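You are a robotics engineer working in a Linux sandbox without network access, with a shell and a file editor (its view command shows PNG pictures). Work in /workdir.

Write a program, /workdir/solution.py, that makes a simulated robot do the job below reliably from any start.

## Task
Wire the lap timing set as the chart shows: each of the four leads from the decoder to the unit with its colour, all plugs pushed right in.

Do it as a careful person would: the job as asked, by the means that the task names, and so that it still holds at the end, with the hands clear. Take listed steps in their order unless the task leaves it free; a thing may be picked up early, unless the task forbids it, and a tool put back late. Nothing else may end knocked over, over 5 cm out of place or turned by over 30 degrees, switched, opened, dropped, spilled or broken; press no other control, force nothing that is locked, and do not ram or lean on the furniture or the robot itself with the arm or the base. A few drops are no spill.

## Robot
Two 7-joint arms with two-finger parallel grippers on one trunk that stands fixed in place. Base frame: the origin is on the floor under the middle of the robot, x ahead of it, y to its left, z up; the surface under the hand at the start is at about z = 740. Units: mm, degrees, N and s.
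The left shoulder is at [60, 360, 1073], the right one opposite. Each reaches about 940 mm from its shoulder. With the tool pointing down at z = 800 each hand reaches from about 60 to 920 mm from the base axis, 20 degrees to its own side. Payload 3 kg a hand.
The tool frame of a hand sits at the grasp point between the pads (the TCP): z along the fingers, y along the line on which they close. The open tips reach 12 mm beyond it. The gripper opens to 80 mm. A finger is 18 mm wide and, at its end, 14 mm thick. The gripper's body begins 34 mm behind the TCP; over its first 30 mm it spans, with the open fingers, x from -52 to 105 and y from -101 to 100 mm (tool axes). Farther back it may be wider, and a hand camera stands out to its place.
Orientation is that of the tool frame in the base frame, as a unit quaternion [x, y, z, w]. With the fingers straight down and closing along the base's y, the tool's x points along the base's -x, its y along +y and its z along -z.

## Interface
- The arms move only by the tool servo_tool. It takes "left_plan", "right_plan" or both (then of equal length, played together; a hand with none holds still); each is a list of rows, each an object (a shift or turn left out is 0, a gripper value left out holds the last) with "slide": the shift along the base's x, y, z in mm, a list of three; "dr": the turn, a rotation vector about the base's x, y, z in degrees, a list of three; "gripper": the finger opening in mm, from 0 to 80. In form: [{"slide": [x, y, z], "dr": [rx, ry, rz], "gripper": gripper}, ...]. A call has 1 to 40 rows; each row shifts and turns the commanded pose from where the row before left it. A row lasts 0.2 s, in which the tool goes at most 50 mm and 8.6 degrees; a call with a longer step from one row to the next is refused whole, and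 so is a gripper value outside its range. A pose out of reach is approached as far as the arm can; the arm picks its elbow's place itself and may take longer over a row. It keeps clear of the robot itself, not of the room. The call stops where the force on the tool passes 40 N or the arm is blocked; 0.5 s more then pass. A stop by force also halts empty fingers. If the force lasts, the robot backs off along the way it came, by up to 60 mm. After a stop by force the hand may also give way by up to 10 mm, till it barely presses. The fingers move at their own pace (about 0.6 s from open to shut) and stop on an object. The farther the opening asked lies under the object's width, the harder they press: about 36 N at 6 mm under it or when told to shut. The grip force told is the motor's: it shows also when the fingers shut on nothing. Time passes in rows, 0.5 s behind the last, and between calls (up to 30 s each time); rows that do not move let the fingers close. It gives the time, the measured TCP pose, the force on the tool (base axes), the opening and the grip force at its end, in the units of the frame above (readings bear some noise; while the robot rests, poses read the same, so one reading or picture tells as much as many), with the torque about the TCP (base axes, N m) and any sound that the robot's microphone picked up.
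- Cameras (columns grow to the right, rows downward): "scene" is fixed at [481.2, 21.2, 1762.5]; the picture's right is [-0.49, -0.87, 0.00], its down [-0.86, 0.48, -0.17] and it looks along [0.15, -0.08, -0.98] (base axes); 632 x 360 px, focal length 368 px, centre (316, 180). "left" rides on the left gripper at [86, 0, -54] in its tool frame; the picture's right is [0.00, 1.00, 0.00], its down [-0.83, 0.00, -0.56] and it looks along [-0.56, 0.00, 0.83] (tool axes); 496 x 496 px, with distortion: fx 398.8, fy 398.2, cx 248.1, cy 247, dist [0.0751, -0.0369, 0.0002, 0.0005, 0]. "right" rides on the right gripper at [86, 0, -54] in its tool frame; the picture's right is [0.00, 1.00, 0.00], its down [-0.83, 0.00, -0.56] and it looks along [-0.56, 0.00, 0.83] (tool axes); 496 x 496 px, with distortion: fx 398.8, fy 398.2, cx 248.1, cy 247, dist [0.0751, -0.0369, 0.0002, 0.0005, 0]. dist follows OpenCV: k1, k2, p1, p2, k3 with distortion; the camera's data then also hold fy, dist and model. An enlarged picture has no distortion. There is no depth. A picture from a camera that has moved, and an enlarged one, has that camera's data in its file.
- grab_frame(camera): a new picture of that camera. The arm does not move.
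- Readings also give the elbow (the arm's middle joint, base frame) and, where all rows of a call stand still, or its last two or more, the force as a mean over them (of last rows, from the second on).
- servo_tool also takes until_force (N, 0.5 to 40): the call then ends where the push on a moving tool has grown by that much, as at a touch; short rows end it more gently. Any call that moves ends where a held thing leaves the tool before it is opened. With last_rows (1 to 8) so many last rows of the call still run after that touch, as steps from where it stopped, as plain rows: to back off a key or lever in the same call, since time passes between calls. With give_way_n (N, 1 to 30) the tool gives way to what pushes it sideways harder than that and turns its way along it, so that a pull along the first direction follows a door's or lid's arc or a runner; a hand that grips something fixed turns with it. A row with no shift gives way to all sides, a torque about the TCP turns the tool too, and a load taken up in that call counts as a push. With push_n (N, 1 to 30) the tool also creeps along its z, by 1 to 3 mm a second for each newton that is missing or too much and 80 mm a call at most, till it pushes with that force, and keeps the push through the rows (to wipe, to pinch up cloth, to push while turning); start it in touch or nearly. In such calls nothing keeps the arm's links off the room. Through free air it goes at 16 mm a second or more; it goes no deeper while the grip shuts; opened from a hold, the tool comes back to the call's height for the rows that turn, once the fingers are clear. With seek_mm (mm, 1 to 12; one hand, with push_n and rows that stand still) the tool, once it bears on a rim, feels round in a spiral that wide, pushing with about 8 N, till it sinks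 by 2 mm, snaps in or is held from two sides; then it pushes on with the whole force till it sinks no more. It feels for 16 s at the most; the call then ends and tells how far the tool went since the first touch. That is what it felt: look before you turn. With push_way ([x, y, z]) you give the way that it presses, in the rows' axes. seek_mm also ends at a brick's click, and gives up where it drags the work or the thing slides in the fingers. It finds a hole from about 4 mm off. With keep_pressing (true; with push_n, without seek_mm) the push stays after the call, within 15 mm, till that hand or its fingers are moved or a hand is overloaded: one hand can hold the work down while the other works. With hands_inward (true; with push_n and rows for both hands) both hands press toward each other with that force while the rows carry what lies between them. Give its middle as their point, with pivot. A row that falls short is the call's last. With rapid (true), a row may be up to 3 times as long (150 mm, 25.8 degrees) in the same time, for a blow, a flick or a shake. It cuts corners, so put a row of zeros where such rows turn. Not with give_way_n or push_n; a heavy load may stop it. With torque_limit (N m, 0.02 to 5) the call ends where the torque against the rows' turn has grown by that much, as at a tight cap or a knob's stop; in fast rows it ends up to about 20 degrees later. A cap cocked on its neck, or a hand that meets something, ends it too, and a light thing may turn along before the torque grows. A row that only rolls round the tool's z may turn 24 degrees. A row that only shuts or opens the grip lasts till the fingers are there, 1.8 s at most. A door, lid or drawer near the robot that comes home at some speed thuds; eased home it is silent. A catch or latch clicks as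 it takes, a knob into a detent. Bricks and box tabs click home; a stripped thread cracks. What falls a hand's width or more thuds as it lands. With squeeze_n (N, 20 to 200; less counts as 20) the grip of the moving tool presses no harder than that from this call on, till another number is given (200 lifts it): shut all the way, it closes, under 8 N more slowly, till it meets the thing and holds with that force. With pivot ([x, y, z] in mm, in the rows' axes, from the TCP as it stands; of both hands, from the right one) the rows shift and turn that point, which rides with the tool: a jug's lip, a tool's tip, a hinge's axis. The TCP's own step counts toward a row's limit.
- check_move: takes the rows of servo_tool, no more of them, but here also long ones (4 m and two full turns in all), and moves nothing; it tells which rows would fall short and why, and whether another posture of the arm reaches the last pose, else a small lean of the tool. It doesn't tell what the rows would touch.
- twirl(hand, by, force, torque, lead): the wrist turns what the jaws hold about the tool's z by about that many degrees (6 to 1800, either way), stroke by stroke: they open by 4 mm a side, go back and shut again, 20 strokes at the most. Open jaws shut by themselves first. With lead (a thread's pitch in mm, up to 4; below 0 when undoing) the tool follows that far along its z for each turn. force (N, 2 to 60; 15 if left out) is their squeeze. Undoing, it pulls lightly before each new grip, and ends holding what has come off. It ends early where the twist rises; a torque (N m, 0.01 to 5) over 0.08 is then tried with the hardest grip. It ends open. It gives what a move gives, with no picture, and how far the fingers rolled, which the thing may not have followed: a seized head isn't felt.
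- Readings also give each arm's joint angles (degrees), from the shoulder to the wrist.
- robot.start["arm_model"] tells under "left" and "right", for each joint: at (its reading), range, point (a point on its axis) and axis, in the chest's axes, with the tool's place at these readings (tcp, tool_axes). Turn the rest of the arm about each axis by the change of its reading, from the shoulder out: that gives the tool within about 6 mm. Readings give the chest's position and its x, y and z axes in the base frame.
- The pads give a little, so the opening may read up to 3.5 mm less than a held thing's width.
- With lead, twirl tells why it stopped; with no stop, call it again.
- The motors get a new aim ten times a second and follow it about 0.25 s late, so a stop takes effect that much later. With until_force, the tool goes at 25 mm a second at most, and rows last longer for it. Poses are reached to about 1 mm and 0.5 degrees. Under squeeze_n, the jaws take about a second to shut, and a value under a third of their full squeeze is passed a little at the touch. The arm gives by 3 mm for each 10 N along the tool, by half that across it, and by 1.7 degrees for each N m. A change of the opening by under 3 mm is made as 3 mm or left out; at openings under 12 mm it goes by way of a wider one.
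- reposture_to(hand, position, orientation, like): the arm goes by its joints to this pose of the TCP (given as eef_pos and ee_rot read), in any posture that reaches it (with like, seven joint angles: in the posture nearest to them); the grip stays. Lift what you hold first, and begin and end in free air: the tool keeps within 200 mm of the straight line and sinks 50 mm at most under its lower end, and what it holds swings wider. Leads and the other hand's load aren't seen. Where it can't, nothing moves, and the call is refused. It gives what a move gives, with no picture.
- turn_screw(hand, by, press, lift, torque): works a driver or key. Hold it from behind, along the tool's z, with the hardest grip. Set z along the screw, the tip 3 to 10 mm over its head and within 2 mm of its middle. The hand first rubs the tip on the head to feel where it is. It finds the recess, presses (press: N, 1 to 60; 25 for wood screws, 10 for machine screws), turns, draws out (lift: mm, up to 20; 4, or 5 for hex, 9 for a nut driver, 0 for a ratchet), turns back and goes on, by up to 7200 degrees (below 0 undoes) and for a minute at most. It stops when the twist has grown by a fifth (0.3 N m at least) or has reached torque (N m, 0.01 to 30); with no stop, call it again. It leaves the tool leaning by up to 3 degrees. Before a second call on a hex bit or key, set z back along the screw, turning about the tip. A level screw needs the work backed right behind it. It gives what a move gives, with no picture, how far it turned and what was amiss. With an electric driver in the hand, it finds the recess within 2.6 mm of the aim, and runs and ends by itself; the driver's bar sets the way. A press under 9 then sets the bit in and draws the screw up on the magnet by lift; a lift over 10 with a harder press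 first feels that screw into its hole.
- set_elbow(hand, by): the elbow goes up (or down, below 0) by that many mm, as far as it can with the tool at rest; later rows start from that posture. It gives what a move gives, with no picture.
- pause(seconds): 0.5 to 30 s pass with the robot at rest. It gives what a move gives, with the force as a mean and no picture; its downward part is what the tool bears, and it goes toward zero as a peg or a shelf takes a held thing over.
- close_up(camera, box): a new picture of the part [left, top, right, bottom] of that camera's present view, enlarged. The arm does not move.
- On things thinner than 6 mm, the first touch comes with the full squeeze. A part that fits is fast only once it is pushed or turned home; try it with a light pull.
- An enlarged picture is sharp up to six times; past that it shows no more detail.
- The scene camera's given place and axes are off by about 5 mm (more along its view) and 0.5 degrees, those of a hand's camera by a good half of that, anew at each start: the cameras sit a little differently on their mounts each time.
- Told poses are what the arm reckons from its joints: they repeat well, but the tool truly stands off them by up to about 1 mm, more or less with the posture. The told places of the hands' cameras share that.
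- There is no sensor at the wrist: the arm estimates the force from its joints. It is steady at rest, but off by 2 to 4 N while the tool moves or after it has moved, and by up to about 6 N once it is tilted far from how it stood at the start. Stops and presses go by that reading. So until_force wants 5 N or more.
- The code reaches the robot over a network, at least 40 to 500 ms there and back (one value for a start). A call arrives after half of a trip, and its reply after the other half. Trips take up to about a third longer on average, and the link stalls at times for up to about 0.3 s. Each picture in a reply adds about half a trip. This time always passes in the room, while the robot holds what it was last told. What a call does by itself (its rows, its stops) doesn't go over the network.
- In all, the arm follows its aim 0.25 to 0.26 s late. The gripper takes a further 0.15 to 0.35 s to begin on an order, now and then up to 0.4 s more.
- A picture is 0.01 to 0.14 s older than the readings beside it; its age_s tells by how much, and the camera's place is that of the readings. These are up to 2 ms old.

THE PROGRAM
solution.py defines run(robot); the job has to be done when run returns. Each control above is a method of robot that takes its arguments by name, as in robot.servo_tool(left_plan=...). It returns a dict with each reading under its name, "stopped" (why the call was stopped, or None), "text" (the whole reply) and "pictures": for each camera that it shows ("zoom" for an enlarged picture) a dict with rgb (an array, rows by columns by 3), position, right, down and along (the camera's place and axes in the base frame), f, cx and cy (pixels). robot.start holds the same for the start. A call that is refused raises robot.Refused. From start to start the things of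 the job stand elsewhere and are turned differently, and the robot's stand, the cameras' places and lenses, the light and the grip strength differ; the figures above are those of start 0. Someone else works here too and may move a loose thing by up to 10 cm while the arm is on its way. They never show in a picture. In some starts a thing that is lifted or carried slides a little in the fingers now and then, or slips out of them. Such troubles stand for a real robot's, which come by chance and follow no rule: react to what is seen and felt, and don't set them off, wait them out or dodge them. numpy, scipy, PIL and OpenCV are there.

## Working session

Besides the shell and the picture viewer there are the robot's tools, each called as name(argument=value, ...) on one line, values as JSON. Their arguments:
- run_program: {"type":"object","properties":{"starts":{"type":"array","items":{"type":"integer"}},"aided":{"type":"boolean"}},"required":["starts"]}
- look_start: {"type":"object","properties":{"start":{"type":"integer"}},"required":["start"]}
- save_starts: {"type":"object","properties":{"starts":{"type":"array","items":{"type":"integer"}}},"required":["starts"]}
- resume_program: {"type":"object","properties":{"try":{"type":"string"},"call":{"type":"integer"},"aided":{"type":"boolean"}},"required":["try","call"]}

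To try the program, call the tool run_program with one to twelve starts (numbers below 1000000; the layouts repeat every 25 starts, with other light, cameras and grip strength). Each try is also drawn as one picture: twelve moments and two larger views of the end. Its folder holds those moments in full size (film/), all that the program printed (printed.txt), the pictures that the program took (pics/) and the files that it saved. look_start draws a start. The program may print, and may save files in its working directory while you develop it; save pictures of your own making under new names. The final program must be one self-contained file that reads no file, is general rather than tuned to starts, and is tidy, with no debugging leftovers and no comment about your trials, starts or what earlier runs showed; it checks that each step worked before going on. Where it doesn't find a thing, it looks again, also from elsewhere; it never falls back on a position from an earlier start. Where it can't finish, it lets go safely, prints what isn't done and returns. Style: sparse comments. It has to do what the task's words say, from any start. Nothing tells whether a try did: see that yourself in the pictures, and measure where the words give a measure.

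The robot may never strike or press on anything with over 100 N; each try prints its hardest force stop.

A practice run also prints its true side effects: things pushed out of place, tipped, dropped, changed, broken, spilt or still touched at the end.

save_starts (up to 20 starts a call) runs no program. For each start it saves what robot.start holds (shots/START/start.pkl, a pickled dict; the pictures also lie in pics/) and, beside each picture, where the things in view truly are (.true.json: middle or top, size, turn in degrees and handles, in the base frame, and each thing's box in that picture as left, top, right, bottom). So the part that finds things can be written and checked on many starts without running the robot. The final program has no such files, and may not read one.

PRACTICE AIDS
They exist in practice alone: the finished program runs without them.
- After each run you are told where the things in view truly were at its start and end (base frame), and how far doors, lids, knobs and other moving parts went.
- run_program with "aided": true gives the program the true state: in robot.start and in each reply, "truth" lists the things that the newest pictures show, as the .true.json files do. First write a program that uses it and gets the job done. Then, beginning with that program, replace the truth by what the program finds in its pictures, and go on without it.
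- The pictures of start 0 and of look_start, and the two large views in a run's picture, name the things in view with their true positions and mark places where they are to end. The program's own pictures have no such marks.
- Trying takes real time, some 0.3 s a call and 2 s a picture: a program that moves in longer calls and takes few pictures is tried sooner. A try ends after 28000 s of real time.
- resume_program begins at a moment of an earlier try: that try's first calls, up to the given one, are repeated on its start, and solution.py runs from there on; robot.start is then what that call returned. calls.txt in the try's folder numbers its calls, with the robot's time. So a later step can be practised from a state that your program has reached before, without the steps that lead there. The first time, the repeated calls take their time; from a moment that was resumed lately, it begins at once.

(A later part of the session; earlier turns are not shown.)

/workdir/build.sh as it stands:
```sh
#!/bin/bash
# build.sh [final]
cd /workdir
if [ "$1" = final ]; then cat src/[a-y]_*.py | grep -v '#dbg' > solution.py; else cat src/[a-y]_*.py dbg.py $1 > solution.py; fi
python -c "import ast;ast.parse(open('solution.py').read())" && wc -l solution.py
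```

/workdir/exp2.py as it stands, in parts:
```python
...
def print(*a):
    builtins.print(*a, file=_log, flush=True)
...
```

run_program(starts=[5000,5101,5202,5303,5404,5505,5606,5707,5808,5909,6010,6111])

```text
start 5000: the program ran to its end; ended at 514 s after 253 calls; force stops 0; side effects: none; picture: runs/026_start5000/film.png
truly, at the start (base frame, mm): red lead middle [557.0, -21.0, 743.0]; red plug middle [674.0, -39.0, 746.0], turned -116.0 degrees; red plug middle [644.0, -102.0, 746.0], turned -116.0 degrees; yellow lead middle [475.0, 211.0, 744.0]; yellow plug middle [589.0, 251.0, 746.0], turned -88.0 degrees; yellow plug middle [592.0, 181.0, 747.0], turned -88.0 degrees; blue lead middle [581.0, 167.0, 743.0]; blue plug middle [700.0, 152.0, 746.0], turned -114.0 degrees; blue plug middle [672.0, 89.0, 746.0], turned -114.0 degrees; green lead middle [595.0, -323.0, 743.0]; green plug middle [696.0, -262.0, 746.0], turned -76.0 degrees; green plug middle [713.0, -329.0, 746.0], turned -76.0 degrees
truly, at the end (base frame, mm): red lead middle [654.0, 132.0, 765.0]; red plug middle [752.0, 250.0, 780.0], turned -90.0 degrees; red plug middle [752.0, 15.0, 780.0], turned -90.0 degrees; yellow lead middle [641.0, 108.0, 759.0]; yellow plug middle [754.0, 150.0, 780.0], turned -90.0 degrees; yellow plug middle [754.0, 55.0, 780.0], turned -90.0 degrees; blue lead middle [641.0, -118.0, 760.0]; blue plug middle [754.0, -65.0, 780.0], turned -90.0 degrees; blue plug middle [754.0, -169.0, 780.0], turned -90.0 degrees; green lead middle [658.0, -150.0, 760.0]; green plug middle [752.0, -25.0, 780.0], turned -90.0 degrees; green plug middle [752.0, -275.0, 780.0], turned -90.0 degrees
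All four leads are wired and pushed home.

start 5101: the program ran to its end; ended at 500 s after 265 calls; force stops 0; side effects: none; picture: runs/026_start5101/film.png
truly, at the start (base frame, mm): red lead middle [539.0, -29.0, 743.0]; red plug middle [656.0, -56.0, 746.0], turned -114.0 degrees; red plug middle [620.0, -116.0, 746.0], turned -121.0 degrees; yellow lead middle [488.0, 116.0, 743.0]; yellow plug middle [608.0, 100.0, 746.0], turned -114.0 degrees; yellow plug middle [579.0, 37.0, 747.0], turned -117.0 degrees; blue lead middle [600.0, 49.0, 743.0]; blue plug middle [717.0, 78.0, 746.0], turned -92.0 degrees; blue plug middle [714.0, 8.0, 746.0], turned -93.0 degrees; green lead middle [542.0, -368.0, 743.0]; green plug middle [625.0, -283.0, 746.0], turned -61.0 degrees; green plug middle [658.0, -345.0, 746.0], turned -61.0 degrees
truly, at the end (base frame, mm): red lead middle [653.0, 82.0, 765.0]; red plug middle [752.0, 200.0, 780.0], turned -89.0 degrees; red plug middle [752.0, -35.0, 780.0], turned -90.0 degrees; yellow lead middle [641.0, 51.0, 760.0]; yellow plug middle [754.0, 100.0, 780.0], turned -90.0 degrees; yellow plug middle [754.0, 5.0, 780.0], turned -90.0 degrees; blue lead middle [641.0, -168.0, 760.0]; blue plug middle [754.0, -115.0, 780.0], turned -90.0 degrees; blue plug middle [754.0, -219.0, 780.0], turned -90.0 degrees; green lead middle [658.0, -200.0, 760.0]; green plug middle [752.0, -74.0, 780.0], turned -90.0 degrees; green plug middle [752.0, -325.0, 780.0], turned -90.0 degrees
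Trying again: the plug did not enter the red socket of the decoder.
All four leads are wired and pushed home.

start 5202: the program ran to its end; ended at 438 s after 255 calls; force stops 0; side effects: none; picture: runs/026_start5202/film.png
truly, at the start (base frame, mm): red lead middle [530.0, -178.0, 743.0]; red plug middle [614.0, -94.0, 746.0], turned -62.0 degrees; red plug middle [647.0, -156.0, 746.0], turned -62.0 degrees; yellow lead middle [574.0, 126.0, 743.0]; yellow plug middle [684.0, 175.0, 746.0], turned -83.0 degrees; yellow plug middle [693.0, 106.0, 746.0], turned -83.0 degrees; blue lead middle [561.0, -55.0, 743.0]; blue plug middle [654.0, 22.0, 746.0], turned -68.0 degrees; blue plug middle [681.0, -43.0, 746.0], turned -68.0 degrees; green lead middle [602.0, -403.0, 743.0]; green plug middle [711.0, -358.0, 746.0], turned -85.0 degrees; green plug middle [718.0, -428.0, 746.0], turned -85.0 degrees
truly, at the end (base frame, mm): red lead middle [654.0, 33.0, 764.0]; red plug middle [752.0, 150.0, 780.0], turned -90.0 degrees; red plug middle [752.0, -85.0, 780.0], turned -90.0 degrees; yellow lead middle [641.0, 1.0, 759.0]; yellow plug middle [754.0, 50.0, 780.0], turned -90.0 degrees; yellow plug middle [754.0, -45.0, 780.0], turned -90.0 degrees; blue lead middle [641.0, -218.0, 760.0]; blue plug middle [754.0, -164.0, 780.0], turned -90.0 degrees; blue plug middle [754.0, -270.0, 780.0], turned -90.0 degrees; green lead middle [659.0, -250.0, 760.0]; green plug middle [752.0, -125.0, 780.0], turned -90.0 degrees; green plug middle [752.0, -375.0, 780.0], turned -90.0 degrees
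All four leads are wired and pushed home.

start 5303: the program ran to its end; ended at 469 s after 276 calls; force stops 0; side effects: none; picture: runs/026_start5303/film.png
truly, at the start (base frame, mm): red lead middle [573.0, -162.0, 743.0]; red plug middle [671.0, -100.0, 746.0], turned -73.0 degrees; red plug middle [693.0, -160.0, 746.0], turned -78.0 degrees; yellow lead middle [450.0, 176.0, 743.0]; yellow plug middle [567.0, 206.0, 746.0], turned -93.0 degrees; yellow plug middle [564.0, 136.0, 746.0], turned -93.0 degrees; blue lead middle [521.0, 39.0, 743.0]; blue plug middle [633.0, 83.0, 746.0], turned -85.0 degrees; blue plug middle [639.0, 14.0, 746.0], turned -85.0 degrees; green lead middle [568.0, -243.0, 744.0]; green plug middle [687.0, -215.0, 746.0], turned -90.0 degrees; green plug middle [676.0, -282.0, 746.0], turned -97.0 degrees
truly, at the end (base frame, mm): red lead middle [655.0, 132.0, 760.0]; red plug middle [752.0, 250.0, 780.0], turned -90.0 degrees; red plug middle [752.0, 15.0, 780.0], turned -90.0 degrees; yellow lead middle [641.0, 103.0, 760.0]; yellow plug middle [754.0, 150.0, 780.0], turned -90.0 degrees; yellow plug middle [754.0, 55.0, 780.0], turned -90.0 degrees; blue lead middle [641.0, -119.0, 760.0]; blue plug middle [754.0, -65.0, 780.0], turned -90.0 degrees; blue plug middle [754.0, -170.0, 780.0], turned -90.0 degrees; green lead middle [658.0, -150.0, 760.0]; green plug middle [752.0, -25.0, 780.0], turned -90.0 degrees; green plug middle [752.0, -275.0, 780.0], turned -90.0 degrees
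Trying again: the plug did not enter the yellow socket of the decoder.
All four leads are wired and pushed home.

start 5404: the program ran to its end; ended at 420 s after 239 calls; force stops 1, the hardest at 40 N; side effects: none; picture: runs/026_start5404/film.png
truly, at the start (base frame, mm): red lead middle [560.0, -13.0, 743.0]; red plug middle [673.0, 23.0, 746.0], turned -89.0 degrees; red plug middle [674.0, -47.0, 746.0], turned -89.0 degrees; yellow lead middle [483.0, 241.0, 743.0]; yellow plug middle [602.0, 267.0, 746.0], turned -93.0 degrees; yellow plug middle [594.0, 198.0, 747.0], turned -94.0 degrees; blue lead middle [601.0, 188.0, 743.0]; blue plug middle [718.0, 157.0, 746.0], turned -122.0 degrees; blue plug middle [681.0, 98.0, 746.0], turned -122.0 degrees; green lead middle [481.0, -120.0, 743.0]; green plug middle [599.0, -119.0, 746.0], turned -106.0 degrees; green plug middle [580.0, -186.0, 746.0], turned -106.0 degrees
truly, at the end (base frame, mm): red lead middle [654.0, 183.0, 765.0]; red plug middle [752.0, 300.0, 780.0], turned -90.0 degrees; red plug middle [752.0, 65.0, 780.0], turned -90.0 degrees; yellow lead middle [641.0, 150.0, 759.0]; yellow plug middle [754.0, 200.0, 780.0], turned -90.0 degrees; yellow plug middle [754.0, 105.0, 780.0], turned -90.0 degrees; blue lead middle [641.0, -68.0, 760.0]; blue plug middle [754.0, -15.0, 780.0], turned -90.0 degrees; blue plug middle [754.0, -120.0, 780.0], turned -90.0 degrees; green lead middle [658.0, -100.0, 760.0]; green plug middle [752.0, 25.0, 780.0], turned -90.0 degrees; green plug middle [752.0, -224.0, 780.0], turned -90.0 degrees
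All four leads are wired and pushed home.

start 5505: the program ran to its end; ended at 450 s after 231 calls; force stops 0; side effects: none; picture: runs/026_start5505/film.png
truly, at the start (base frame, mm): red lead middle [563.0, -31.0, 743.0]; red plug middle [682.0, -15.0, 746.0], turned -92.0 degrees; red plug middle [669.0, -83.0, 746.0], turned -99.0 degrees; yellow lead middle [528.0, 284.0, 743.0]; yellow plug middle [645.0, 256.0, 746.0], turned -120.0 degrees; yellow plug middle [610.0, 196.0, 746.0], turned -120.0 degrees; blue lead middle [603.0, -23.0, 744.0]; blue plug middle [709.0, 24.0, 746.0], turned -86.0 degrees; blue plug middle [726.0, -48.0, 746.0], turned -90.0 degrees; green lead middle [536.0, -295.0, 743.0]; green plug middle [609.0, -202.0, 746.0], turned -56.0 degrees; green plug middle [649.0, -259.0, 746.0], turned -56.0 degrees
truly, at the end (base frame, mm): red lead middle [654.0, 133.0, 765.0]; red plug middle [752.0, 250.0, 780.0], turned -90.0 degrees; red plug middle [752.0, 15.0, 780.0], turned -89.0 degrees; yellow lead middle [641.0, 104.0, 759.0]; yellow plug middle [754.0, 150.0, 780.0], turned -90.0 degrees; yellow plug middle [754.0, 55.0, 780.0], turned -90.0 degrees; blue lead middle [641.0, -118.0, 760.0]; blue plug middle [754.0, -65.0, 780.0], turned -90.0 degrees; blue plug middle [754.0, -169.0, 780.0], turned -90.0 degrees; green lead middle [659.0, -150.0, 760.0]; green plug middle [752.0, -24.0, 780.0], turned -90.0 degrees; green plug middle [752.0, -275.0, 780.0], turned -90.0 degrees
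All four leads are wired and pushed home.

start 5606: the program ran to its end; ended at 371 s after 230 calls; force stops 0; side effects: none; picture: runs/026_start5606/film.png
truly, at the start (base frame, mm): red lead middle [575.0, -34.0, 744.0]; red plug middle [688.0, -69.0, 747.0], turned -123.0 degrees; red plug middle [651.0, -127.0, 747.0], turned -127.0 degrees; yellow lead middle [509.0, 179.0, 743.0]; yellow plug middle [627.0, 201.0, 746.0], turned -96.0 degrees; yellow plug middle [620.0, 132.0, 746.0], turned -96.0 degrees; blue lead middle [592.0, -25.0, 744.0]; blue plug middle [670.0, 66.0, 746.0], turned -55.0 degrees; blue plug middle [706.0, 10.0, 746.0], turned -56.0 degrees; green lead middle [543.0, -365.0, 743.0]; green plug middle [629.0, -284.0, 746.0], turned -64.0 degrees; green plug middle [660.0, -346.0, 746.0], turned -64.0 degrees; wiring chart middle [955.0, 63.0, 926.0], turned -91.0 degrees
truly, at the end (base frame, mm): red lead middle [654.0, 82.0, 764.0]; red plug middle [752.0, 200.0, 780.0], turned -90.0 degrees; red plug middle [752.0, -34.0, 780.0], turned -91.0 degrees; yellow lead middle [641.0, 52.0, 759.0]; yellow plug middle [754.0, 100.0, 780.0], turned -90.0 degrees; yellow plug middle [754.0, 5.0, 780.0], turned -90.0 degrees; blue lead middle [641.0, -169.0, 760.0]; blue plug middle [754.0, -114.0, 780.0], turned -90.0 degrees; blue plug middle [754.0, -219.0, 780.0], turned -90.0 degrees; green lead middle [659.0, -200.0, 760.0]; green plug middle [752.0, -74.0, 780.0], turned -90.0 degrees; green plug middle [752.0, -325.0, 780.0], turned -90.0 degrees
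Trying again: stopped in row 6 (left hand): the held thing left the tool; the commanded pose is now the measured one.
All four leads are wired and pushed home.

start 5707: the program ran to its end; ended at 402 s after 231 calls; force stops 0; side effects: none; picture: runs/026_start5707/film.png
truly, at the start (base frame, mm): red lead middle [594.0, 32.0, 743.0]; red plug middle [712.0, 45.0, 746.0], turned -101.0 degrees; red plug middle [699.0, -24.0, 746.0], turned -101.0 degrees; yellow lead middle [493.0, 259.0, 743.0]; yellow plug middle [608.0, 296.0, 746.0], turned -89.0 degrees; yellow plug middle [609.0, 226.0, 746.0], turned -89.0 degrees; blue lead middle [571.0, 184.0, 743.0]; blue plug middle [693.0, 205.0, 746.0], turned -103.0 degrees; blue plug middle [677.0, 137.0, 746.0], turned -103.0 degrees; green lead middle [554.0, -104.0, 743.0]; green plug middle [666.0, -141.0, 746.0], turned -126.0 degrees; green plug middle [625.0, -198.0, 746.0], turned -126.0 degrees
truly, at the end (base frame, mm): red lead middle [652.0, 178.0, 776.0]; red plug middle [751.0, 300.0, 780.0], turned -88.0 degrees; red plug middle [752.0, 65.0, 780.0], turned -90.0 degrees; yellow lead middle [650.0, 162.0, 761.0]; yellow plug middle [754.0, 200.0, 780.0], turned -90.0 degrees; yellow plug middle [754.0, 105.0, 780.0], turned -90.0 degrees; blue lead middle [642.0, -78.0, 760.0]; blue plug middle [754.0, -14.0, 780.0], turned -90.0 degrees; blue plug middle [754.0, -120.0, 780.0], turned -90.0 degrees; green lead middle [658.0, -100.0, 760.0]; green plug middle [751.0, 25.0, 780.0], turned -90.0 degrees; green plug middle [752.0, -225.0, 780.0], turned -90.0 degrees
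All four leads are wired and pushed home.

start 5808: the program ran to its end; ended at 447 s after 253 calls; force stops 0; side effects: none; picture: runs/026_start5808/film.png
truly, at the start (base frame, mm): red lead middle [535.0, -92.0, 743.0]; red plug middle [646.0, -50.0, 746.0], turned -86.0 degrees; red plug middle [650.0, -120.0, 746.0], turned -86.0 degrees; yellow lead middle [504.0, 258.0, 743.0]; yellow plug middle [620.0, 224.0, 746.0], turned -123.0 degrees; yellow plug middle [582.0, 166.0, 747.0], turned -123.0 degrees; blue lead middle [599.0, 157.0, 743.0]; blue plug middle [715.0, 126.0, 746.0], turned -122.0 degrees; blue plug middle [678.0, 66.0, 746.0], turned -122.0 degrees; green lead middle [552.0, -250.0, 743.0]; green plug middle [662.0, -205.0, 746.0], turned -85.0 degrees; green plug middle [668.0, -275.0, 746.0], turned -85.0 degrees
truly, at the end (base frame, mm): red lead middle [655.0, 132.0, 760.0]; red plug middle [752.0, 250.0, 780.0], turned -90.0 degrees; red plug middle [752.0, 15.0, 780.0], turned -90.0 degrees; yellow lead middle [641.0, 100.0, 760.0]; yellow plug middle [754.0, 150.0, 780.0], turned -90.0 degrees; yellow plug middle [754.0, 55.0, 780.0], turned -90.0 degrees; blue lead middle [641.0, -118.0, 760.0]; blue plug middle [754.0, -65.0, 780.0], turned -90.0 degrees; blue plug middle [754.0, -170.0, 780.0], turned -90.0 degrees; green lead middle [658.0, -150.0, 760.0]; green plug middle [752.0, -25.0, 780.0], turned -90.0 degrees; green plug middle [752.0, -275.0, 780.0], turned -90.0 degrees
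All four leads are wired and pushed home.

start 5909: the program ran to its end; ended at 400 s after 248 calls; force stops 1, the hardest at 40 N; side effects: none; picture: runs/026_start5909/film.png
truly, at the start (base frame, mm): red lead middle [600.0, -78.0, 743.0]; red plug middle [707.0, -25.0, 746.0], turned -81.0 degrees; red plug middle [718.0, -95.0, 746.0], turned -81.0 degrees; yellow lead middle [583.0, 273.0, 743.0]; yellow plug middle [704.0, 273.0, 746.0], turned -107.0 degrees; yellow plug middle [683.0, 206.0, 746.0], turned -107.0 degrees; blue lead middle [597.0, 150.0, 743.0]; blue plug middle [715.0, 127.0, 746.0], turned -118.0 degrees; blue plug middle [683.0, 66.0, 746.0], turned -118.0 degrees; green lead middle [521.0, -234.0, 743.0]; green plug middle [634.0, -199.0, 746.0], turned -90.0 degrees; green plug middle [635.0, -269.0, 746.0], turned -90.0 degrees
truly, at the end (base frame, mm): red lead middle [654.0, 133.0, 765.0]; red plug middle [752.0, 250.0, 780.0], turned -90.0 degrees; red plug middle [752.0, 15.0, 780.0], turned -90.0 degrees; yellow lead middle [641.0, 100.0, 759.0]; yellow plug middle [754.0, 150.0, 780.0], turned -90.0 degrees; yellow plug middle [754.0, 55.0, 780.0], turned -90.0 degrees; blue lead middle [641.0, -118.0, 760.0]; blue plug middle [754.0, -65.0, 780.0], turned -90.0 degrees; blue plug middle [754.0, -170.0, 780.0], turned -90.0 degrees; green lead middle [658.0, -150.0, 760.0]; green plug middle [752.0, -25.0, 780.0], turned -90.0 degrees; green plug middle [752.0, -274.0, 780.0], turned -90.0 degrees
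All four leads are wired and pushed home.

start 6010: the program ran to its end; ended at 456 s after 245 calls; force stops 0; side effects: none; picture: runs/026_start6010/film.png
truly, at the start (base frame, mm): red lead middle [590.0, -93.0, 743.0]; red plug middle [702.0, -54.0, 746.0], turned -88.0 degrees; red plug middle [705.0, -124.0, 746.0], turned -88.0 degrees; yellow lead middle [488.0, 226.0, 743.0]; yellow plug middle [605.0, 257.0, 746.0], turned -92.0 degrees; yellow plug middle [603.0, 187.0, 746.0], turned -92.0 degrees; blue lead middle [528.0, 19.0, 743.0]; blue plug middle [623.0, 93.0, 746.0], turned -69.0 degrees; blue plug middle [648.0, 28.0, 746.0], turned -69.0 degrees; green lead middle [593.0, -209.0, 743.0]; green plug middle [701.0, -160.0, 746.0], turned -82.0 degrees; green plug middle [710.0, -229.0, 746.0], turned -82.0 degrees
truly, at the end (base frame, mm): red lead middle [654.0, 182.0, 765.0]; red plug middle [752.0, 300.0, 780.0], turned -90.0 degrees; red plug middle [752.0, 65.0, 780.0], turned -90.0 degrees; yellow lead middle [641.0, 155.0, 759.0]; yellow plug middle [754.0, 200.0, 780.0], turned -90.0 degrees; yellow plug middle [754.0, 105.0, 780.0], turned -90.0 degrees; blue lead middle [641.0, -69.0, 760.0]; blue plug middle [754.0, -15.0, 780.0], turned -90.0 degrees; blue plug middle [754.0, -120.0, 780.0], turned -90.0 degrees; green lead middle [658.0, -100.0, 759.0]; green plug middle [751.0, 25.0, 780.0], turned -90.0 degrees; green plug middle [752.0, -225.0, 780.0], turned -90.0 degrees
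All four leads are wired and pushed home.

start 6111: the program ran to its end; ended at 458 s after 251 calls; force stops 0; side effects: none; picture: runs/026_start6111/film.png
truly, at the start (base frame, mm): red lead middle [578.0, -24.0, 743.0]; red plug middle [689.0, 9.0, 746.0], turned -90.0 degrees; red plug middle [693.0, -60.0, 746.0], turned -92.0 degrees; yellow lead middle [450.0, 247.0, 743.0]; yellow plug middle [568.0, 274.0, 746.0], turned -94.0 degrees; yellow plug middle [563.0, 204.0, 746.0], turned -94.0 degrees; blue lead middle [531.0, 59.0, 745.0]; blue plug middle [647.0, 127.0, 746.0], turned -69.0 degrees; blue plug middle [632.0, 62.0, 746.0], turned -63.0 degrees; green lead middle [496.0, -20.0, 744.0]; green plug middle [612.0, -41.0, 746.0], turned -115.0 degrees; green plug middle [580.0, -104.0, 746.0], turned -119.0 degrees; wiring chart middle [952.0, 75.0, 926.0], turned -90.0 degrees
truly, at the end (base frame, mm): red lead middle [655.0, 182.0, 760.0]; red plug middle [752.0, 300.0, 780.0], turned -90.0 degrees; red plug middle [752.0, 65.0, 780.0], turned -90.0 degrees; yellow lead middle [641.0, 151.0, 760.0]; yellow plug middle [754.0, 200.0, 780.0], turned -90.0 degrees; yellow plug middle [754.0, 105.0, 780.0], turned -90.0 degrees; blue lead middle [641.0, -69.0, 760.0]; blue plug middle [754.0, -15.0, 780.0], turned -90.0 degrees; blue plug middle [754.0, -120.0, 780.0], turned -90.0 degrees; green lead middle [658.0, -100.0, 760.0]; green plug middle [751.0, 25.0, 780.0], turned -90.0 degrees; green plug middle [752.0, -225.0, 780.0], turned -90.0 degrees
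All four leads are wired and pushed home.
```

```bash
cd /workdir; ls runs/026_start5707/film; for s in 5404 5909; do grep -n -i -B3 -A2 -E 'limit|40 N' runs/026_start$s/calls.txt | cut -c1-220 | head -14; done; head -3 runs/026_start5404/calls.txt | cut -c1-200; python - <<'E'
from PIL import Image
im=Image.open('/workdir/runs/026_start5707/film.png'); print(im.size)
w,h=im.size
im.crop((0,int(h*0.55),w,h)).save('/workdir/v/a.png')
E
```

```text
00_0s.png
01_32s.png
02_52s.png
03_77s.png
04_94s.png
05_125s.png
06_155s.png
07_198s.png
08_233s.png
09_290s.png
10_343s.png
11_402s.png
1 2.1 s servo_tool
2 2.2 s grab_frame
3 2.5 s grab_frame
(1280, 1000)
```

View /workdir/v/a.png

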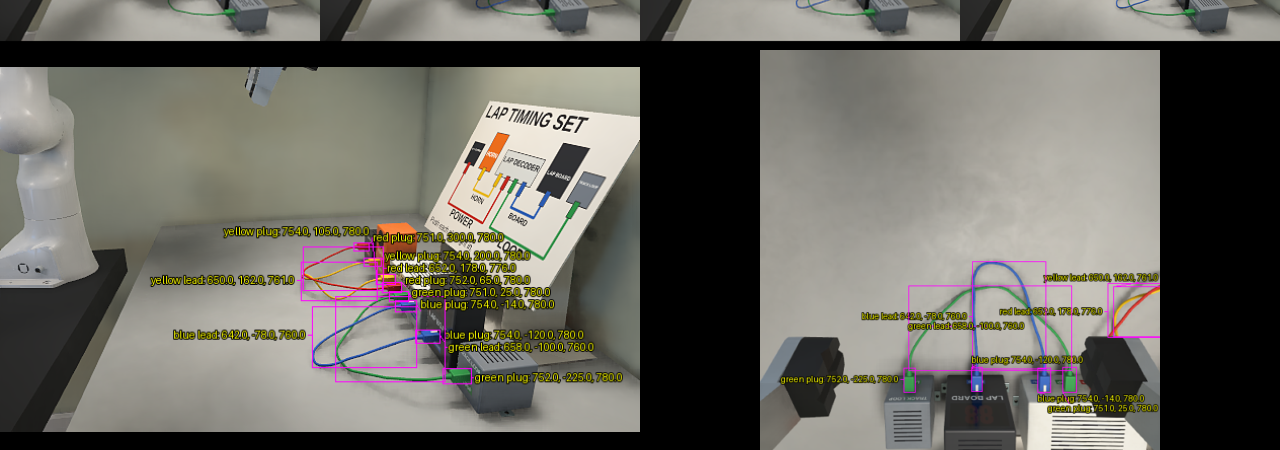

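```bash
cd /workdir; f=$(ls runs/026_start5707/pics/*_left.png | tail -1); echo $f; python - <<E
from PIL import Image
im=Image.open('$f').crop((90,200,420,440)).resize((990,720),Image.LANCZOS); im.save('/workdir/v/a.png')
E
```

```text
runs/026_start5707/pics/267_left.png
```

View /workdir/v/a.png

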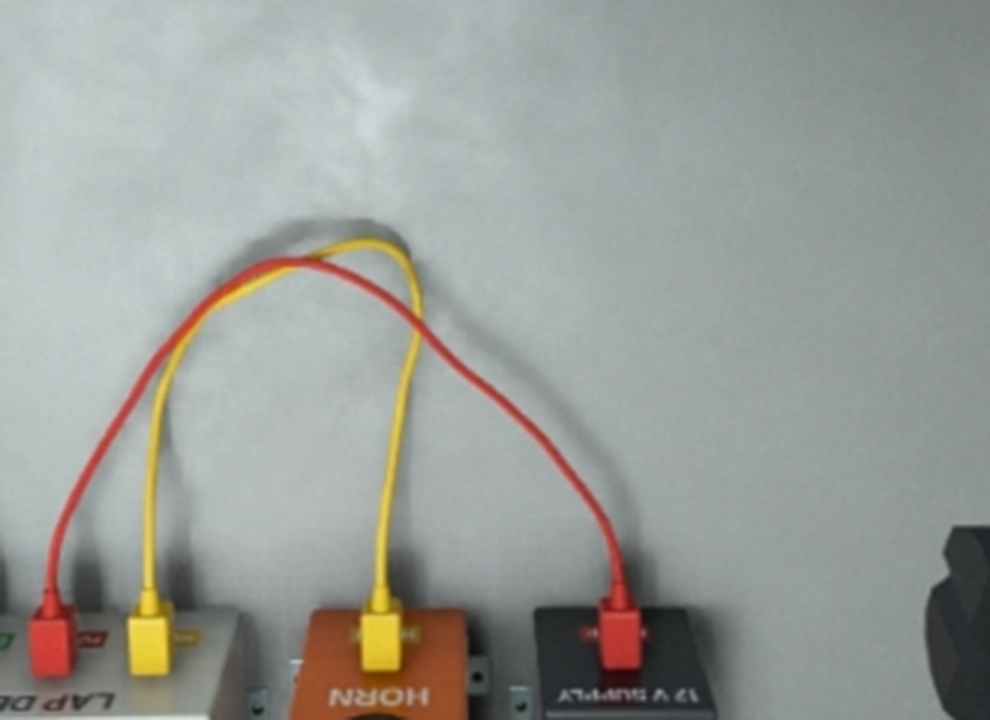

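```bash
cd /workdir; ./build.sh
```

```text
1368 solution.py
```

run_program(starts=[5404,5909])

```text
start 5404: the program ran to its end; ended at 418 s after 241 calls; force stops 0; side effects: none; picture: runs/027_start5404/film.png
truly, at the start (base frame, mm): red lead middle [560.0, -13.0, 743.0]; red plug middle [673.0, 23.0, 746.0], turned -89.0 degrees; red plug middle [674.0, -47.0, 746.0], turned -89.0 degrees; yellow lead middle [483.0, 241.0, 743.0]; yellow plug middle [602.0, 267.0, 746.0], turned -93.0 degrees; yellow plug middle [594.0, 198.0, 747.0], turned -94.0 degrees; blue lead middle [601.0, 188.0, 743.0]; blue plug middle [718.0, 157.0, 746.0], turned -122.0 degrees; blue plug middle [681.0, 98.0, 746.0], turned -122.0 degrees; green lead middle [481.0, -120.0, 743.0]; green plug middle [599.0, -119.0, 746.0], turned -106.0 degrees; green plug middle [580.0, -186.0, 746.0], turned -106.0 degrees
truly, at the end (base frame, mm): red lead middle [654.0, 183.0, 764.0]; red plug middle [751.0, 301.0, 780.0], turned -91.0 degrees; red plug middle [752.0, 65.0, 780.0], turned -90.0 degrees; yellow lead middle [641.0, 151.0, 759.0]; yellow plug middle [754.0, 200.0, 780.0], turned -90.0 degrees; yellow plug middle [754.0, 105.0, 780.0], turned -90.0 degrees; blue lead middle [641.0, -69.0, 760.0]; blue plug middle [753.0, -15.0, 780.0], turned -90.0 degrees; blue plug middle [754.0, -119.0, 780.0], turned -90.0 degrees; green lead middle [658.0, -100.0, 760.0]; green plug middle [752.0, 25.0, 780.0], turned -90.0 degrees; green plug middle [752.0, -225.0, 780.0], turned -90.0 degrees
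All four leads are wired and pushed home.

start 5909: the program ran to its end; ended at 373 s after 230 calls; force stops 0; side effects: none; picture: runs/027_start5909/film.png
truly, at the start (base frame, mm): red lead middle [600.0, -78.0, 743.0]; red plug middle [707.0, -25.0, 746.0], turned -81.0 degrees; red plug middle [718.0, -95.0, 746.0], turned -81.0 degrees; yellow lead middle [583.0, 273.0, 743.0]; yellow plug middle [704.0, 273.0, 746.0], turned -107.0 degrees; yellow plug middle [683.0, 206.0, 746.0], turned -107.0 degrees; blue lead middle [597.0, 150.0, 743.0]; blue plug middle [715.0, 127.0, 746.0], turned -118.0 degrees; blue plug middle [683.0, 66.0, 746.0], turned -118.0 degrees; green lead middle [521.0, -234.0, 743.0]; green plug middle [634.0, -199.0, 746.0], turned -90.0 degrees; green plug middle [635.0, -269.0, 746.0], turned -90.0 degrees
truly, at the end (base frame, mm): red lead middle [654.0, 133.0, 764.0]; red plug middle [751.0, 250.0, 779.0], turned -90.0 degrees; red plug middle [752.0, 15.0, 780.0], turned -90.0 degrees; yellow lead middle [641.0, 102.0, 759.0]; yellow plug middle [754.0, 150.0, 780.0], turned -90.0 degrees; yellow plug middle [754.0, 55.0, 780.0], turned -90.0 degrees; blue lead middle [641.0, -119.0, 760.0]; blue plug middle [754.0, -65.0, 780.0], turned -90.0 degrees; blue plug middle [754.0, -170.0, 780.0], turned -90.0 degrees; green lead middle [658.0, -150.0, 760.0]; green plug middle [752.0, -24.0, 780.0], turned -90.0 degrees; green plug middle [752.0, -275.0, 780.0], turned -90.0 degrees
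All four leads are wired and pushed home.
```

```bash
cd /workdir; F() { sed -e 's/ j \[[^]]*\] ely [0-9]*//' | cut -c1-150; }; for s in 5404 5909; do echo $s; grep -E '^== |limit at 40' runs/027_start$s/log.txt | grep -B1 'limit at 40' | head -1 | cut -c1-170; grep -B6 -A2 'limit at 40' runs/027_start$s/log.txt | F; done
```

```text
5404
5909
```

```bash
cd /workdir; ./build.sh final; cmp solution.py final_v3.py && echo same
```

```text
1325 solution.py
same
```

run_program(starts=[7012,7113,7214,7315,7416,7517,7618,7719,7820,7922,8023,8124])

```text
start 7012: the program ran to its end; ended at 393 s after 221 calls; force stops 0; side effects: none; picture: runs/028_start7012/film.png
truly, at the start (base frame, mm): red lead middle [569.0, -95.0, 743.0]; red plug middle [679.0, -55.0, 746.0], turned -85.0 degrees; red plug middle [685.0, -125.0, 746.0], turned -85.0 degrees; yellow lead middle [549.0, 156.0, 745.0]; yellow plug middle [646.0, 230.0, 746.0], turned -70.0 degrees; yellow plug middle [670.0, 162.0, 747.0], turned -69.0 degrees; blue lead middle [555.0, 126.0, 743.0]; blue plug middle [679.0, 112.0, 746.0], turned -112.0 degrees; blue plug middle [640.0, 48.0, 746.0], turned -109.0 degrees; green lead middle [457.0, -152.0, 743.0]; green plug middle [576.0, -149.0, 746.0], turned -106.0 degrees; green plug middle [557.0, -217.0, 746.0], turned -106.0 degrees
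truly, at the end (base frame, mm): red lead middle [654.0, 135.0, 765.0]; red plug middle [752.0, 250.0, 780.0], turned -90.0 degrees; red plug middle [752.0, 15.0, 780.0], turned -90.0 degrees; yellow lead middle [641.0, 101.0, 759.0]; yellow plug middle [754.0, 150.0, 780.0], turned -90.0 degrees; yellow plug middle [754.0, 55.0, 780.0], turned -90.0 degrees; blue lead middle [641.0, -119.0, 760.0]; blue plug middle [754.0, -65.0, 780.0], turned -90.0 degrees; blue plug middle [754.0, -170.0, 780.0], turned -90.0 degrees; green lead middle [658.0, -150.0, 760.0]; green plug middle [752.0, -25.0, 780.0], turned -90.0 degrees; green plug middle [752.0, -275.0, 780.0], turned -90.0 degrees
All four leads are wired and pushed home.

start 7113: the program ran to its end; ended at 427 s after 243 calls; force stops 0; side effects: none; picture: runs/028_start7113/film.png
truly, at the start (base frame, mm): red lead middle [540.0, -67.0, 743.0]; red plug middle [623.0, 8.0, 746.0], turned -73.0 degrees; red plug middle [665.0, -54.0, 746.0], turned -67.0 degrees; yellow lead middle [467.0, 286.0, 743.0]; yellow plug middle [588.0, 279.0, 746.0], turned -110.0 degrees; yellow plug middle [564.0, 214.0, 746.0], turned -110.0 degrees; blue lead middle [586.0, 74.0, 743.0]; blue plug middle [666.0, 164.0, 746.0], turned -59.0 degrees; blue plug middle [702.0, 105.0, 746.0], turned -59.0 degrees; green lead middle [520.0, -112.0, 744.0]; green plug middle [639.0, -116.0, 747.0], turned -108.0 degrees; green plug middle [615.0, -180.0, 746.0], turned -109.0 degrees; wiring chart middle [949.0, 58.0, 926.0], turned -92.0 degrees
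truly, at the end (base frame, mm): red lead middle [655.0, 182.0, 760.0]; red plug middle [752.0, 300.0, 780.0], turned -90.0 degrees; red plug middle [752.0, 65.0, 780.0], turned -90.0 degrees; yellow lead middle [641.0, 151.0, 760.0]; yellow plug middle [754.0, 200.0, 780.0], turned -90.0 degrees; yellow plug middle [754.0, 105.0, 780.0], turned -90.0 degrees; blue lead middle [641.0, -69.0, 760.0]; blue plug middle [754.0, -15.0, 780.0], turned -90.0 degrees; blue plug middle [754.0, -120.0, 780.0], turned -90.0 degrees; green lead middle [658.0, -100.0, 760.0]; green plug middle [752.0, 25.0, 780.0], turned -90.0 degrees; green plug middle [752.0, -225.0, 780.0], turned -90.0 degrees
Trying again: stopped in row 20 (right hand): the held thing left the tool; the commanded pose is now the measured one.
All four leads are wired and pushed home.

start 7214: the program ran to its end; ended at 426 s after 231 calls; force stops 0; side effects: none; picture: runs/028_start7214/film.png
truly, at the start (base frame, mm): red lead middle [558.0, 5.0, 743.0]; red plug middle [677.0, -2.0, 746.0], turned -111.0 degrees; red plug middle [652.0, -68.0, 746.0], turned -111.0 degrees; yellow lead middle [543.0, 209.0, 743.0]; yellow plug middle [657.0, 248.0, 746.0], turned -88.0 degrees; yellow plug middle [660.0, 178.0, 746.0], turned -88.0 degrees; blue lead middle [593.0, 94.0, 743.0]; blue plug middle [708.0, 130.0, 746.0], turned -90.0 degrees; blue plug middle [708.0, 60.0, 746.0], turned -90.0 degrees; green lead middle [542.0, -157.0, 743.0]; green plug middle [660.0, -140.0, 746.0], turned -99.0 degrees; green plug middle [648.0, -210.0, 746.0], turned -99.0 degrees
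truly, at the end (base frame, mm): red lead middle [654.0, 133.0, 765.0]; red plug middle [752.0, 250.0, 780.0], turned -90.0 degrees; red plug middle [752.0, 15.0, 780.0], turned -90.0 degrees; yellow lead middle [641.0, 101.0, 759.0]; yellow plug middle [754.0, 150.0, 780.0], turned -90.0 degrees; yellow plug middle [754.0, 55.0, 780.0], turned -90.0 degrees; blue lead middle [641.0, -119.0, 760.0]; blue plug middle [754.0, -65.0, 780.0], turned -90.0 degrees; blue plug middle [754.0, -170.0, 780.0], turned -90.0 degrees; green lead middle [658.0, -150.0, 760.0]; green plug middle [752.0, -25.0, 780.0], turned -90.0 degrees; green plug middle [752.0, -275.0, 780.0], turned -90.0 degrees
All four leads are wired and pushed home.

start 7315: the program ran to its end; ended at 390 s after 231 calls; force stops 0; side effects: none; picture: runs/028_start7315/film.png
truly, at the start (base frame, mm): red lead middle [578.0, -53.0, 743.0]; red plug middle [697.0, -48.0, 746.0], turned -104.0 degrees; red plug middle [680.0, -115.0, 746.0], turned -104.0 degrees; yellow lead middle [505.0, 259.0, 743.0]; yellow plug middle [624.0, 277.0, 746.0], turned -99.0 degrees; yellow plug middle [614.0, 208.0, 746.0], turned -99.0 degrees; blue lead middle [551.0, 106.0, 743.0]; blue plug middle [668.0, 79.0, 746.0], turned -120.0 degrees; blue plug middle [633.0, 18.0, 746.0], turned -120.0 degrees; green lead middle [604.0, -341.0, 743.0]; green plug middle [676.0, -247.0, 746.0], turned -54.0 degrees; green plug middle [716.0, -304.0, 746.0], turned -54.0 degrees; wiring chart middle [950.0, -5.0, 926.0], turned -90.0 degrees
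truly, at the end (base frame, mm): red lead middle [654.0, 133.0, 764.0]; red plug middle [752.0, 250.0, 780.0], turned -90.0 degrees; red plug middle [752.0, 15.0, 780.0], turned -90.0 degrees; yellow lead middle [641.0, 104.0, 759.0]; yellow plug middle [754.0, 150.0, 780.0], turned -90.0 degrees; yellow plug middle [754.0, 55.0, 780.0], turned -90.0 degrees; blue lead middle [641.0, -119.0, 760.0]; blue plug middle [754.0, -65.0, 780.0], turned -90.0 degrees; blue plug middle [754.0, -170.0, 780.0], turned -90.0 degrees; green lead middle [658.0, -150.0, 760.0]; green plug middle [752.0, -25.0, 780.0], turned -90.0 degrees; green plug middle [752.0, -275.0, 780.0], turned -90.0 degrees
All four leads are wired and pushed home.

start 7416: the program ran to its end; ended at 405 s after 241 calls; force stops 0; side effects: none; picture: runs/028_start7416/film.png
truly, at the start (base frame, mm): red lead middle [592.0, 23.0, 743.0]; red plug middle [695.0, 82.0, 746.0], turned -77.0 degrees; red plug middle [710.0, 14.0, 746.0], turned -77.0 degrees; yellow lead middle [529.0, 397.0, 743.0]; yellow plug middle [649.0, 380.0, 746.0], turned -115.0 degrees; yellow plug middle [619.0, 317.0, 746.0], turned -115.0 degrees; blue lead middle [596.0, 240.0, 743.0]; blue plug middle [716.0, 229.0, 746.0], turned -113.0 degrees; blue plug middle [689.0, 164.0, 746.0], turned -113.0 degrees; green lead middle [569.0, -77.0, 743.0]; green plug middle [685.0, -55.0, 746.0], turned -96.0 degrees; green plug middle [678.0, -124.0, 746.0], turned -96.0 degrees
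truly, at the end (base frame, mm): red lead middle [654.0, 233.0, 764.0]; red plug middle [752.0, 350.0, 780.0], turned -90.0 degrees; red plug middle [752.0, 115.0, 780.0], turned -90.0 degrees; yellow lead middle [641.0, 200.0, 759.0]; yellow plug middle [754.0, 250.0, 780.0], turned -90.0 degrees; yellow plug middle [754.0, 155.0, 780.0], turned -90.0 degrees; blue lead middle [641.0, -18.0, 760.0]; blue plug middle [753.0, 35.0, 780.0], turned -90.0 degrees; blue plug middle [754.0, -70.0, 780.0], turned -90.0 degrees; green lead middle [658.0, -50.0, 760.0]; green plug middle [751.0, 75.0, 780.0], turned -90.0 degrees; green plug middle [752.0, -174.0, 780.0], turned -90.0 degrees
All four leads are wired and pushed home.

start 7517: the program ran to its end; ended at 443 s after 236 calls; force stops 0; side effects: none; picture: runs/028_start7517/film.png
truly, at the start (base frame, mm): red lead middle [594.0, -131.0, 743.0]; red plug middle [688.0, -62.0, 746.0], turned -69.0 degrees; red plug middle [714.0, -127.0, 746.0], turned -69.0 degrees; yellow lead middle [561.0, 283.0, 743.0]; yellow plug middle [680.0, 301.0, 746.0], turned -99.0 degrees; yellow plug middle [670.0, 232.0, 746.0], turned -99.0 degrees; blue lead middle [542.0, 59.0, 743.0]; blue plug middle [661.0, 76.0, 746.0], turned -99.0 degrees; blue plug middle [650.0, 7.0, 746.0], turned -99.0 degrees; green lead middle [491.0, -278.0, 743.0]; green plug middle [569.0, -189.0, 746.0], turned -58.0 degrees; green plug middle [605.0, -248.0, 746.0], turned -58.0 degrees
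truly, at the end (base frame, mm): red lead middle [654.0, 134.0, 764.0]; red plug middle [752.0, 250.0, 780.0], turned -90.0 degrees; red plug middle [752.0, 15.0, 780.0], turned -90.0 degrees; yellow lead middle [641.0, 105.0, 759.0]; yellow plug middle [754.0, 150.0, 780.0], turned -90.0 degrees; yellow plug middle [754.0, 55.0, 780.0], turned -90.0 degrees; blue lead middle [641.0, -119.0, 760.0]; blue plug middle [754.0, -65.0, 780.0], turned -90.0 degrees; blue plug middle [754.0, -169.0, 780.0], turned -90.0 degrees; green lead middle [658.0, -150.0, 760.0]; green plug middle [752.0, -25.0, 780.0], turned -90.0 degrees; green plug middle [752.0, -275.0, 780.0], turned -90.0 degrees
All four leads are wired and pushed home.

start 7618: the program ran to its end; ended at 423 s after 247 calls; force stops 0; side effects: none; picture: runs/028_start7618/film.png
truly, at the start (base frame, mm): red lead middle [600.0, -229.0, 745.0]; red plug middle [714.0, -205.0, 746.0], turned -94.0 degrees; red plug middle [709.0, -274.0, 746.0], turned -94.0 degrees; yellow lead middle [588.0, 131.0, 743.0]; yellow plug middle [682.0, 207.0, 746.0], turned -68.0 degrees; yellow plug middle [708.0, 142.0, 746.0], turned -68.0 degrees; blue lead middle [535.0, -108.0, 744.0]; blue plug middle [633.0, -30.0, 746.0], turned -67.0 degrees; blue plug middle [649.0, -98.0, 746.0], turned -67.0 degrees; green lead middle [478.0, -193.0, 744.0]; green plug middle [595.0, -196.0, 746.0], turned -106.0 degrees; green plug middle [576.0, -261.0, 746.0], turned -109.0 degrees
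truly, at the end (base frame, mm): red lead middle [654.0, 33.0, 764.0]; red plug middle [752.0, 150.0, 780.0], turned -90.0 degrees; red plug middle [752.0, -85.0, 780.0], turned -90.0 degrees; yellow lead middle [641.0, 0.0, 759.0]; yellow plug middle [754.0, 50.0, 780.0], turned -90.0 degrees; yellow plug middle [754.0, -45.0, 780.0], turned -90.0 degrees; blue lead middle [642.0, -222.0, 760.0]; blue plug middle [754.0, -165.0, 780.0], turned -90.0 degrees; blue plug middle [754.0, -270.0, 780.0], turned -90.0 degrees; green lead middle [657.0, -249.0, 764.0]; green plug middle [752.0, -125.0, 780.0], turned -90.0 degrees; green plug middle [752.0, -375.0, 780.0], turned -90.0 degrees
All four leads are wired and pushed home.

start 7719: the program ran to its end; ended at 542 s after 299 calls; force stops 0; side effects: none; picture: runs/028_start7719/film.png
truly, at the start (base frame, mm): red lead middle [592.0, -116.0, 743.0]; red plug middle [675.0, -31.0, 746.0], turned -61.0 degrees; red plug middle [709.0, -92.0, 746.0], turned -61.0 degrees; yellow lead middle [485.0, 80.0, 744.0]; yellow plug middle [586.0, 149.0, 746.0], turned -70.0 degrees; yellow plug middle [603.0, 88.0, 747.0], turned -71.0 degrees; blue lead middle [590.0, 77.0, 743.0]; blue plug middle [710.0, 89.0, 746.0], turned -102.0 degrees; blue plug middle [695.0, 20.0, 746.0], turned -100.0 degrees; green lead middle [486.0, -246.0, 743.0]; green plug middle [596.0, -200.0, 746.0], turned -84.0 degrees; green plug middle [603.0, -269.0, 746.0], turned -84.0 degrees
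truly, at the end (base frame, mm): red lead middle [655.0, 132.0, 761.0]; red plug middle [752.0, 250.0, 780.0], turned -90.0 degrees; red plug middle [752.0, 15.0, 780.0], turned -90.0 degrees; yellow lead middle [641.0, 100.0, 761.0]; yellow plug middle [754.0, 150.0, 780.0], turned -90.0 degrees; yellow plug middle [754.0, 55.0, 780.0], turned -90.0 degrees; blue lead middle [641.0, -118.0, 760.0]; blue plug middle [753.0, -65.0, 780.0], turned -90.0 degrees; blue plug middle [754.0, -170.0, 780.0], turned -90.0 degrees; green lead middle [658.0, -150.0, 760.0]; green plug middle [752.0, -25.0, 780.0], turned -90.0 degrees; green plug middle [752.0, -275.0, 780.0], turned -90.0 degrees
Trying again: stopped in row 20 (right hand): the held thing left the tool; the commanded pose is now the measured one.
Trying again: the blue cord was missed.
Trying again: the blue cord was missed.
All four leads are wired and pushed home.

start 7820: the program ran to its end; ended at 390 s after 234 calls; force stops 0; side effects: none; picture: runs/028_start7820/film.png
truly, at the start (base frame, mm): red lead middle [583.0, -14.0, 743.0]; red plug middle [701.0, -30.0, 746.0], turned -115.0 degrees; red plug middle [672.0, -94.0, 746.0], turned -115.0 degrees; yellow lead middle [489.0, 167.0, 743.0]; yellow plug middle [601.0, 212.0, 746.0], turned -85.0 degrees; yellow plug middle [608.0, 143.0, 746.0], turned -85.0 degrees; blue lead middle [539.0, 81.0, 743.0]; blue plug middle [658.0, 102.0, 746.0], turned -97.0 degrees; blue plug middle [650.0, 33.0, 746.0], turned -97.0 degrees; green lead middle [554.0, -219.0, 743.0]; green plug middle [668.0, -186.0, 746.0], turned -91.0 degrees; green plug middle [667.0, -256.0, 746.0], turned -91.0 degrees
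truly, at the end (base frame, mm): red lead middle [654.0, 133.0, 765.0]; red plug middle [752.0, 250.0, 780.0], turned -90.0 degrees; red plug middle [752.0, 15.0, 780.0], turned -90.0 degrees; yellow lead middle [641.0, 104.0, 759.0]; yellow plug middle [754.0, 150.0, 780.0], turned -89.0 degrees; yellow plug middle [754.0, 55.0, 780.0], turned -90.0 degrees; blue lead middle [641.0, -116.0, 760.0]; blue plug middle [754.0, -65.0, 780.0], turned -90.0 degrees; blue plug middle [754.0, -170.0, 780.0], turned -90.0 degrees; green lead middle [658.0, -150.0, 760.0]; green plug middle [752.0, -25.0, 780.0], turned -90.0 degrees; green plug middle [752.0, -275.0, 780.0], turned -90.0 degrees
All four leads are wired and pushed home.

start 7922: the program ran to its end; ended at 467 s after 264 calls; force stops 0; side effects: none; picture: runs/028_start7922/film.png
truly, at the start (base frame, mm): red lead middle [567.0, -73.0, 743.0]; red plug middle [683.0, -46.0, 746.0], turned -94.0 degrees; red plug middle [678.0, -116.0, 746.0], turned -94.0 degrees; yellow lead middle [468.0, 136.0, 743.0]; yellow plug middle [584.0, 168.0, 746.0], turned -91.0 degrees; yellow plug middle [583.0, 98.0, 746.0], turned -91.0 degrees; blue lead middle [582.0, 68.0, 744.0]; blue plug middle [700.0, 82.0, 746.0], turned -101.0 degrees; blue plug middle [687.0, 13.0, 746.0], turned -101.0 degrees; green lead middle [492.0, -259.0, 743.0]; green plug middle [589.0, -191.0, 746.0], turned -72.0 degrees; green plug middle [611.0, -257.0, 746.0], turned -72.0 degrees
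truly, at the end (base frame, mm): red lead middle [654.0, 133.0, 764.0]; red plug middle [752.0, 250.0, 780.0], turned -90.0 degrees; red plug middle [752.0, 15.0, 780.0], turned -90.0 degrees; yellow lead middle [641.0, 101.0, 759.0]; yellow plug middle [754.0, 150.0, 780.0], turned -90.0 degrees; yellow plug middle [754.0, 55.0, 780.0], turned -90.0 degrees; blue lead middle [642.0, -118.0, 760.0]; blue plug middle [754.0, -65.0, 780.0], turned -90.0 degrees; blue plug middle [754.0, -170.0, 780.0], turned -90.0 degrees; green lead middle [658.0, -150.0, 760.0]; green plug middle [751.0, -25.0, 780.0], turned -90.0 degrees; green plug middle [752.0, -275.0, 780.0], turned -90.0 degrees
All four leads are wired and pushed home.

start 8023: the program ran to its end; ended at 421 s after 250 calls; force stops 0; side effects: none; picture: runs/028_start8023/film.png
truly, at the start (base frame, mm): red lead middle [558.0, -60.0, 743.0]; red plug middle [675.0, -72.0, 746.0], turned -114.0 degrees; red plug middle [647.0, -136.0, 746.0], turned -114.0 degrees; yellow lead middle [602.0, 207.0, 743.0]; yellow plug middle [713.0, 255.0, 746.0], turned -84.0 degrees; yellow plug middle [721.0, 185.0, 746.0], turned -84.0 degrees; blue lead middle [528.0, 82.0, 743.0]; blue plug middle [648.0, 72.0, 746.0], turned -112.0 degrees; blue plug middle [622.0, 7.0, 746.0], turned -112.0 degrees; green lead middle [466.0, -118.0, 743.0]; green plug middle [583.0, -97.0, 746.0], turned -97.0 degrees; green plug middle [574.0, -167.0, 746.0], turned -97.0 degrees
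truly, at the end (base frame, mm): red lead middle [653.0, 133.0, 765.0]; red plug middle [752.0, 250.0, 780.0], turned -90.0 degrees; red plug middle [752.0, 15.0, 780.0], turned -90.0 degrees; yellow lead middle [641.0, 101.0, 760.0]; yellow plug middle [754.0, 150.0, 780.0], turned -90.0 degrees; yellow plug middle [754.0, 55.0, 780.0], turned -90.0 degrees; blue lead middle [641.0, -118.0, 760.0]; blue plug middle [754.0, -65.0, 780.0], turned -90.0 degrees; blue plug middle [754.0, -169.0, 780.0], turned -90.0 degrees; green lead middle [658.0, -150.0, 760.0]; green plug middle [752.0, -25.0, 780.0], turned -90.0 degrees; green plug middle [752.0, -275.0, 780.0], turned -90.0 degrees
All four leads are wired and pushed home.

start 8124: the program ran to its end; ended at 443 s after 227 calls; force stops 0; side effects: none; picture: runs/028_start8124/film.png
truly, at the start (base frame, mm): red lead middle [605.0, -172.0, 743.0]; red plug middle [720.0, -140.0, 746.0], turned -91.0 degrees; red plug middle [718.0, -210.0, 746.0], turned -91.0 degrees; yellow lead middle [519.0, 173.0, 743.0]; yellow plug middle [638.0, 175.0, 746.0], turned -106.0 degrees; yellow plug middle [621.0, 103.0, 747.0], turned -110.0 degrees; blue lead middle [576.0, 66.0, 743.0]; blue plug middle [688.0, 22.0, 746.0], turned -129.0 degrees; blue plug middle [645.0, -33.0, 746.0], turned -128.0 degrees; green lead middle [584.0, -449.0, 743.0]; green plug middle [659.0, -357.0, 746.0], turned -56.0 degrees; green plug middle [697.0, -416.0, 746.0], turned -56.0 degrees
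truly, at the end (base frame, mm): red lead middle [654.0, 33.0, 765.0]; red plug middle [752.0, 150.0, 780.0], turned -90.0 degrees; red plug middle [752.0, -85.0, 780.0], turned -90.0 degrees; yellow lead middle [641.0, 1.0, 759.0]; yellow plug middle [754.0, 50.0, 780.0], turned -90.0 degrees; yellow plug middle [754.0, -45.0, 780.0], turned -90.0 degrees; blue lead middle [641.0, -218.0, 760.0]; blue plug middle [754.0, -165.0, 780.0], turned -90.0 degrees; blue plug middle [754.0, -270.0, 780.0], turned -90.0 degrees; green lead middle [658.0, -250.0, 760.0]; green plug middle [752.0, -125.0, 780.0], turned -90.0 degrees; green plug middle [752.0, -375.0, 780.0], turned -90.0 degrees
All four leads are wired and pushed home.
```

```bash
cd /workdir; cmp solution.py runs/028_start8124/solution.py && echo "solution.py is the tested file"; cat runs/02[68]_start*/printed.txt | cut -c1-60 | sed 's/row [0-9]* ([a-z]* hand)/row/' | sort | uniq -c; grep -cE 'dbg|open\(|pickle|truth' solution.py
```

```text
solution.py is the tested file
     24 All four leads are wired and pushed home.
      2 Trying again: stopped in row: the held thing
      1 Trying again: stopped in row: the held thing l
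      2 Trying again: the blue cord was missed.
      1 Trying again: the plug did not enter the red socket of the d
      1 Trying again: the plug did not enter the yellow socket of th
0
```

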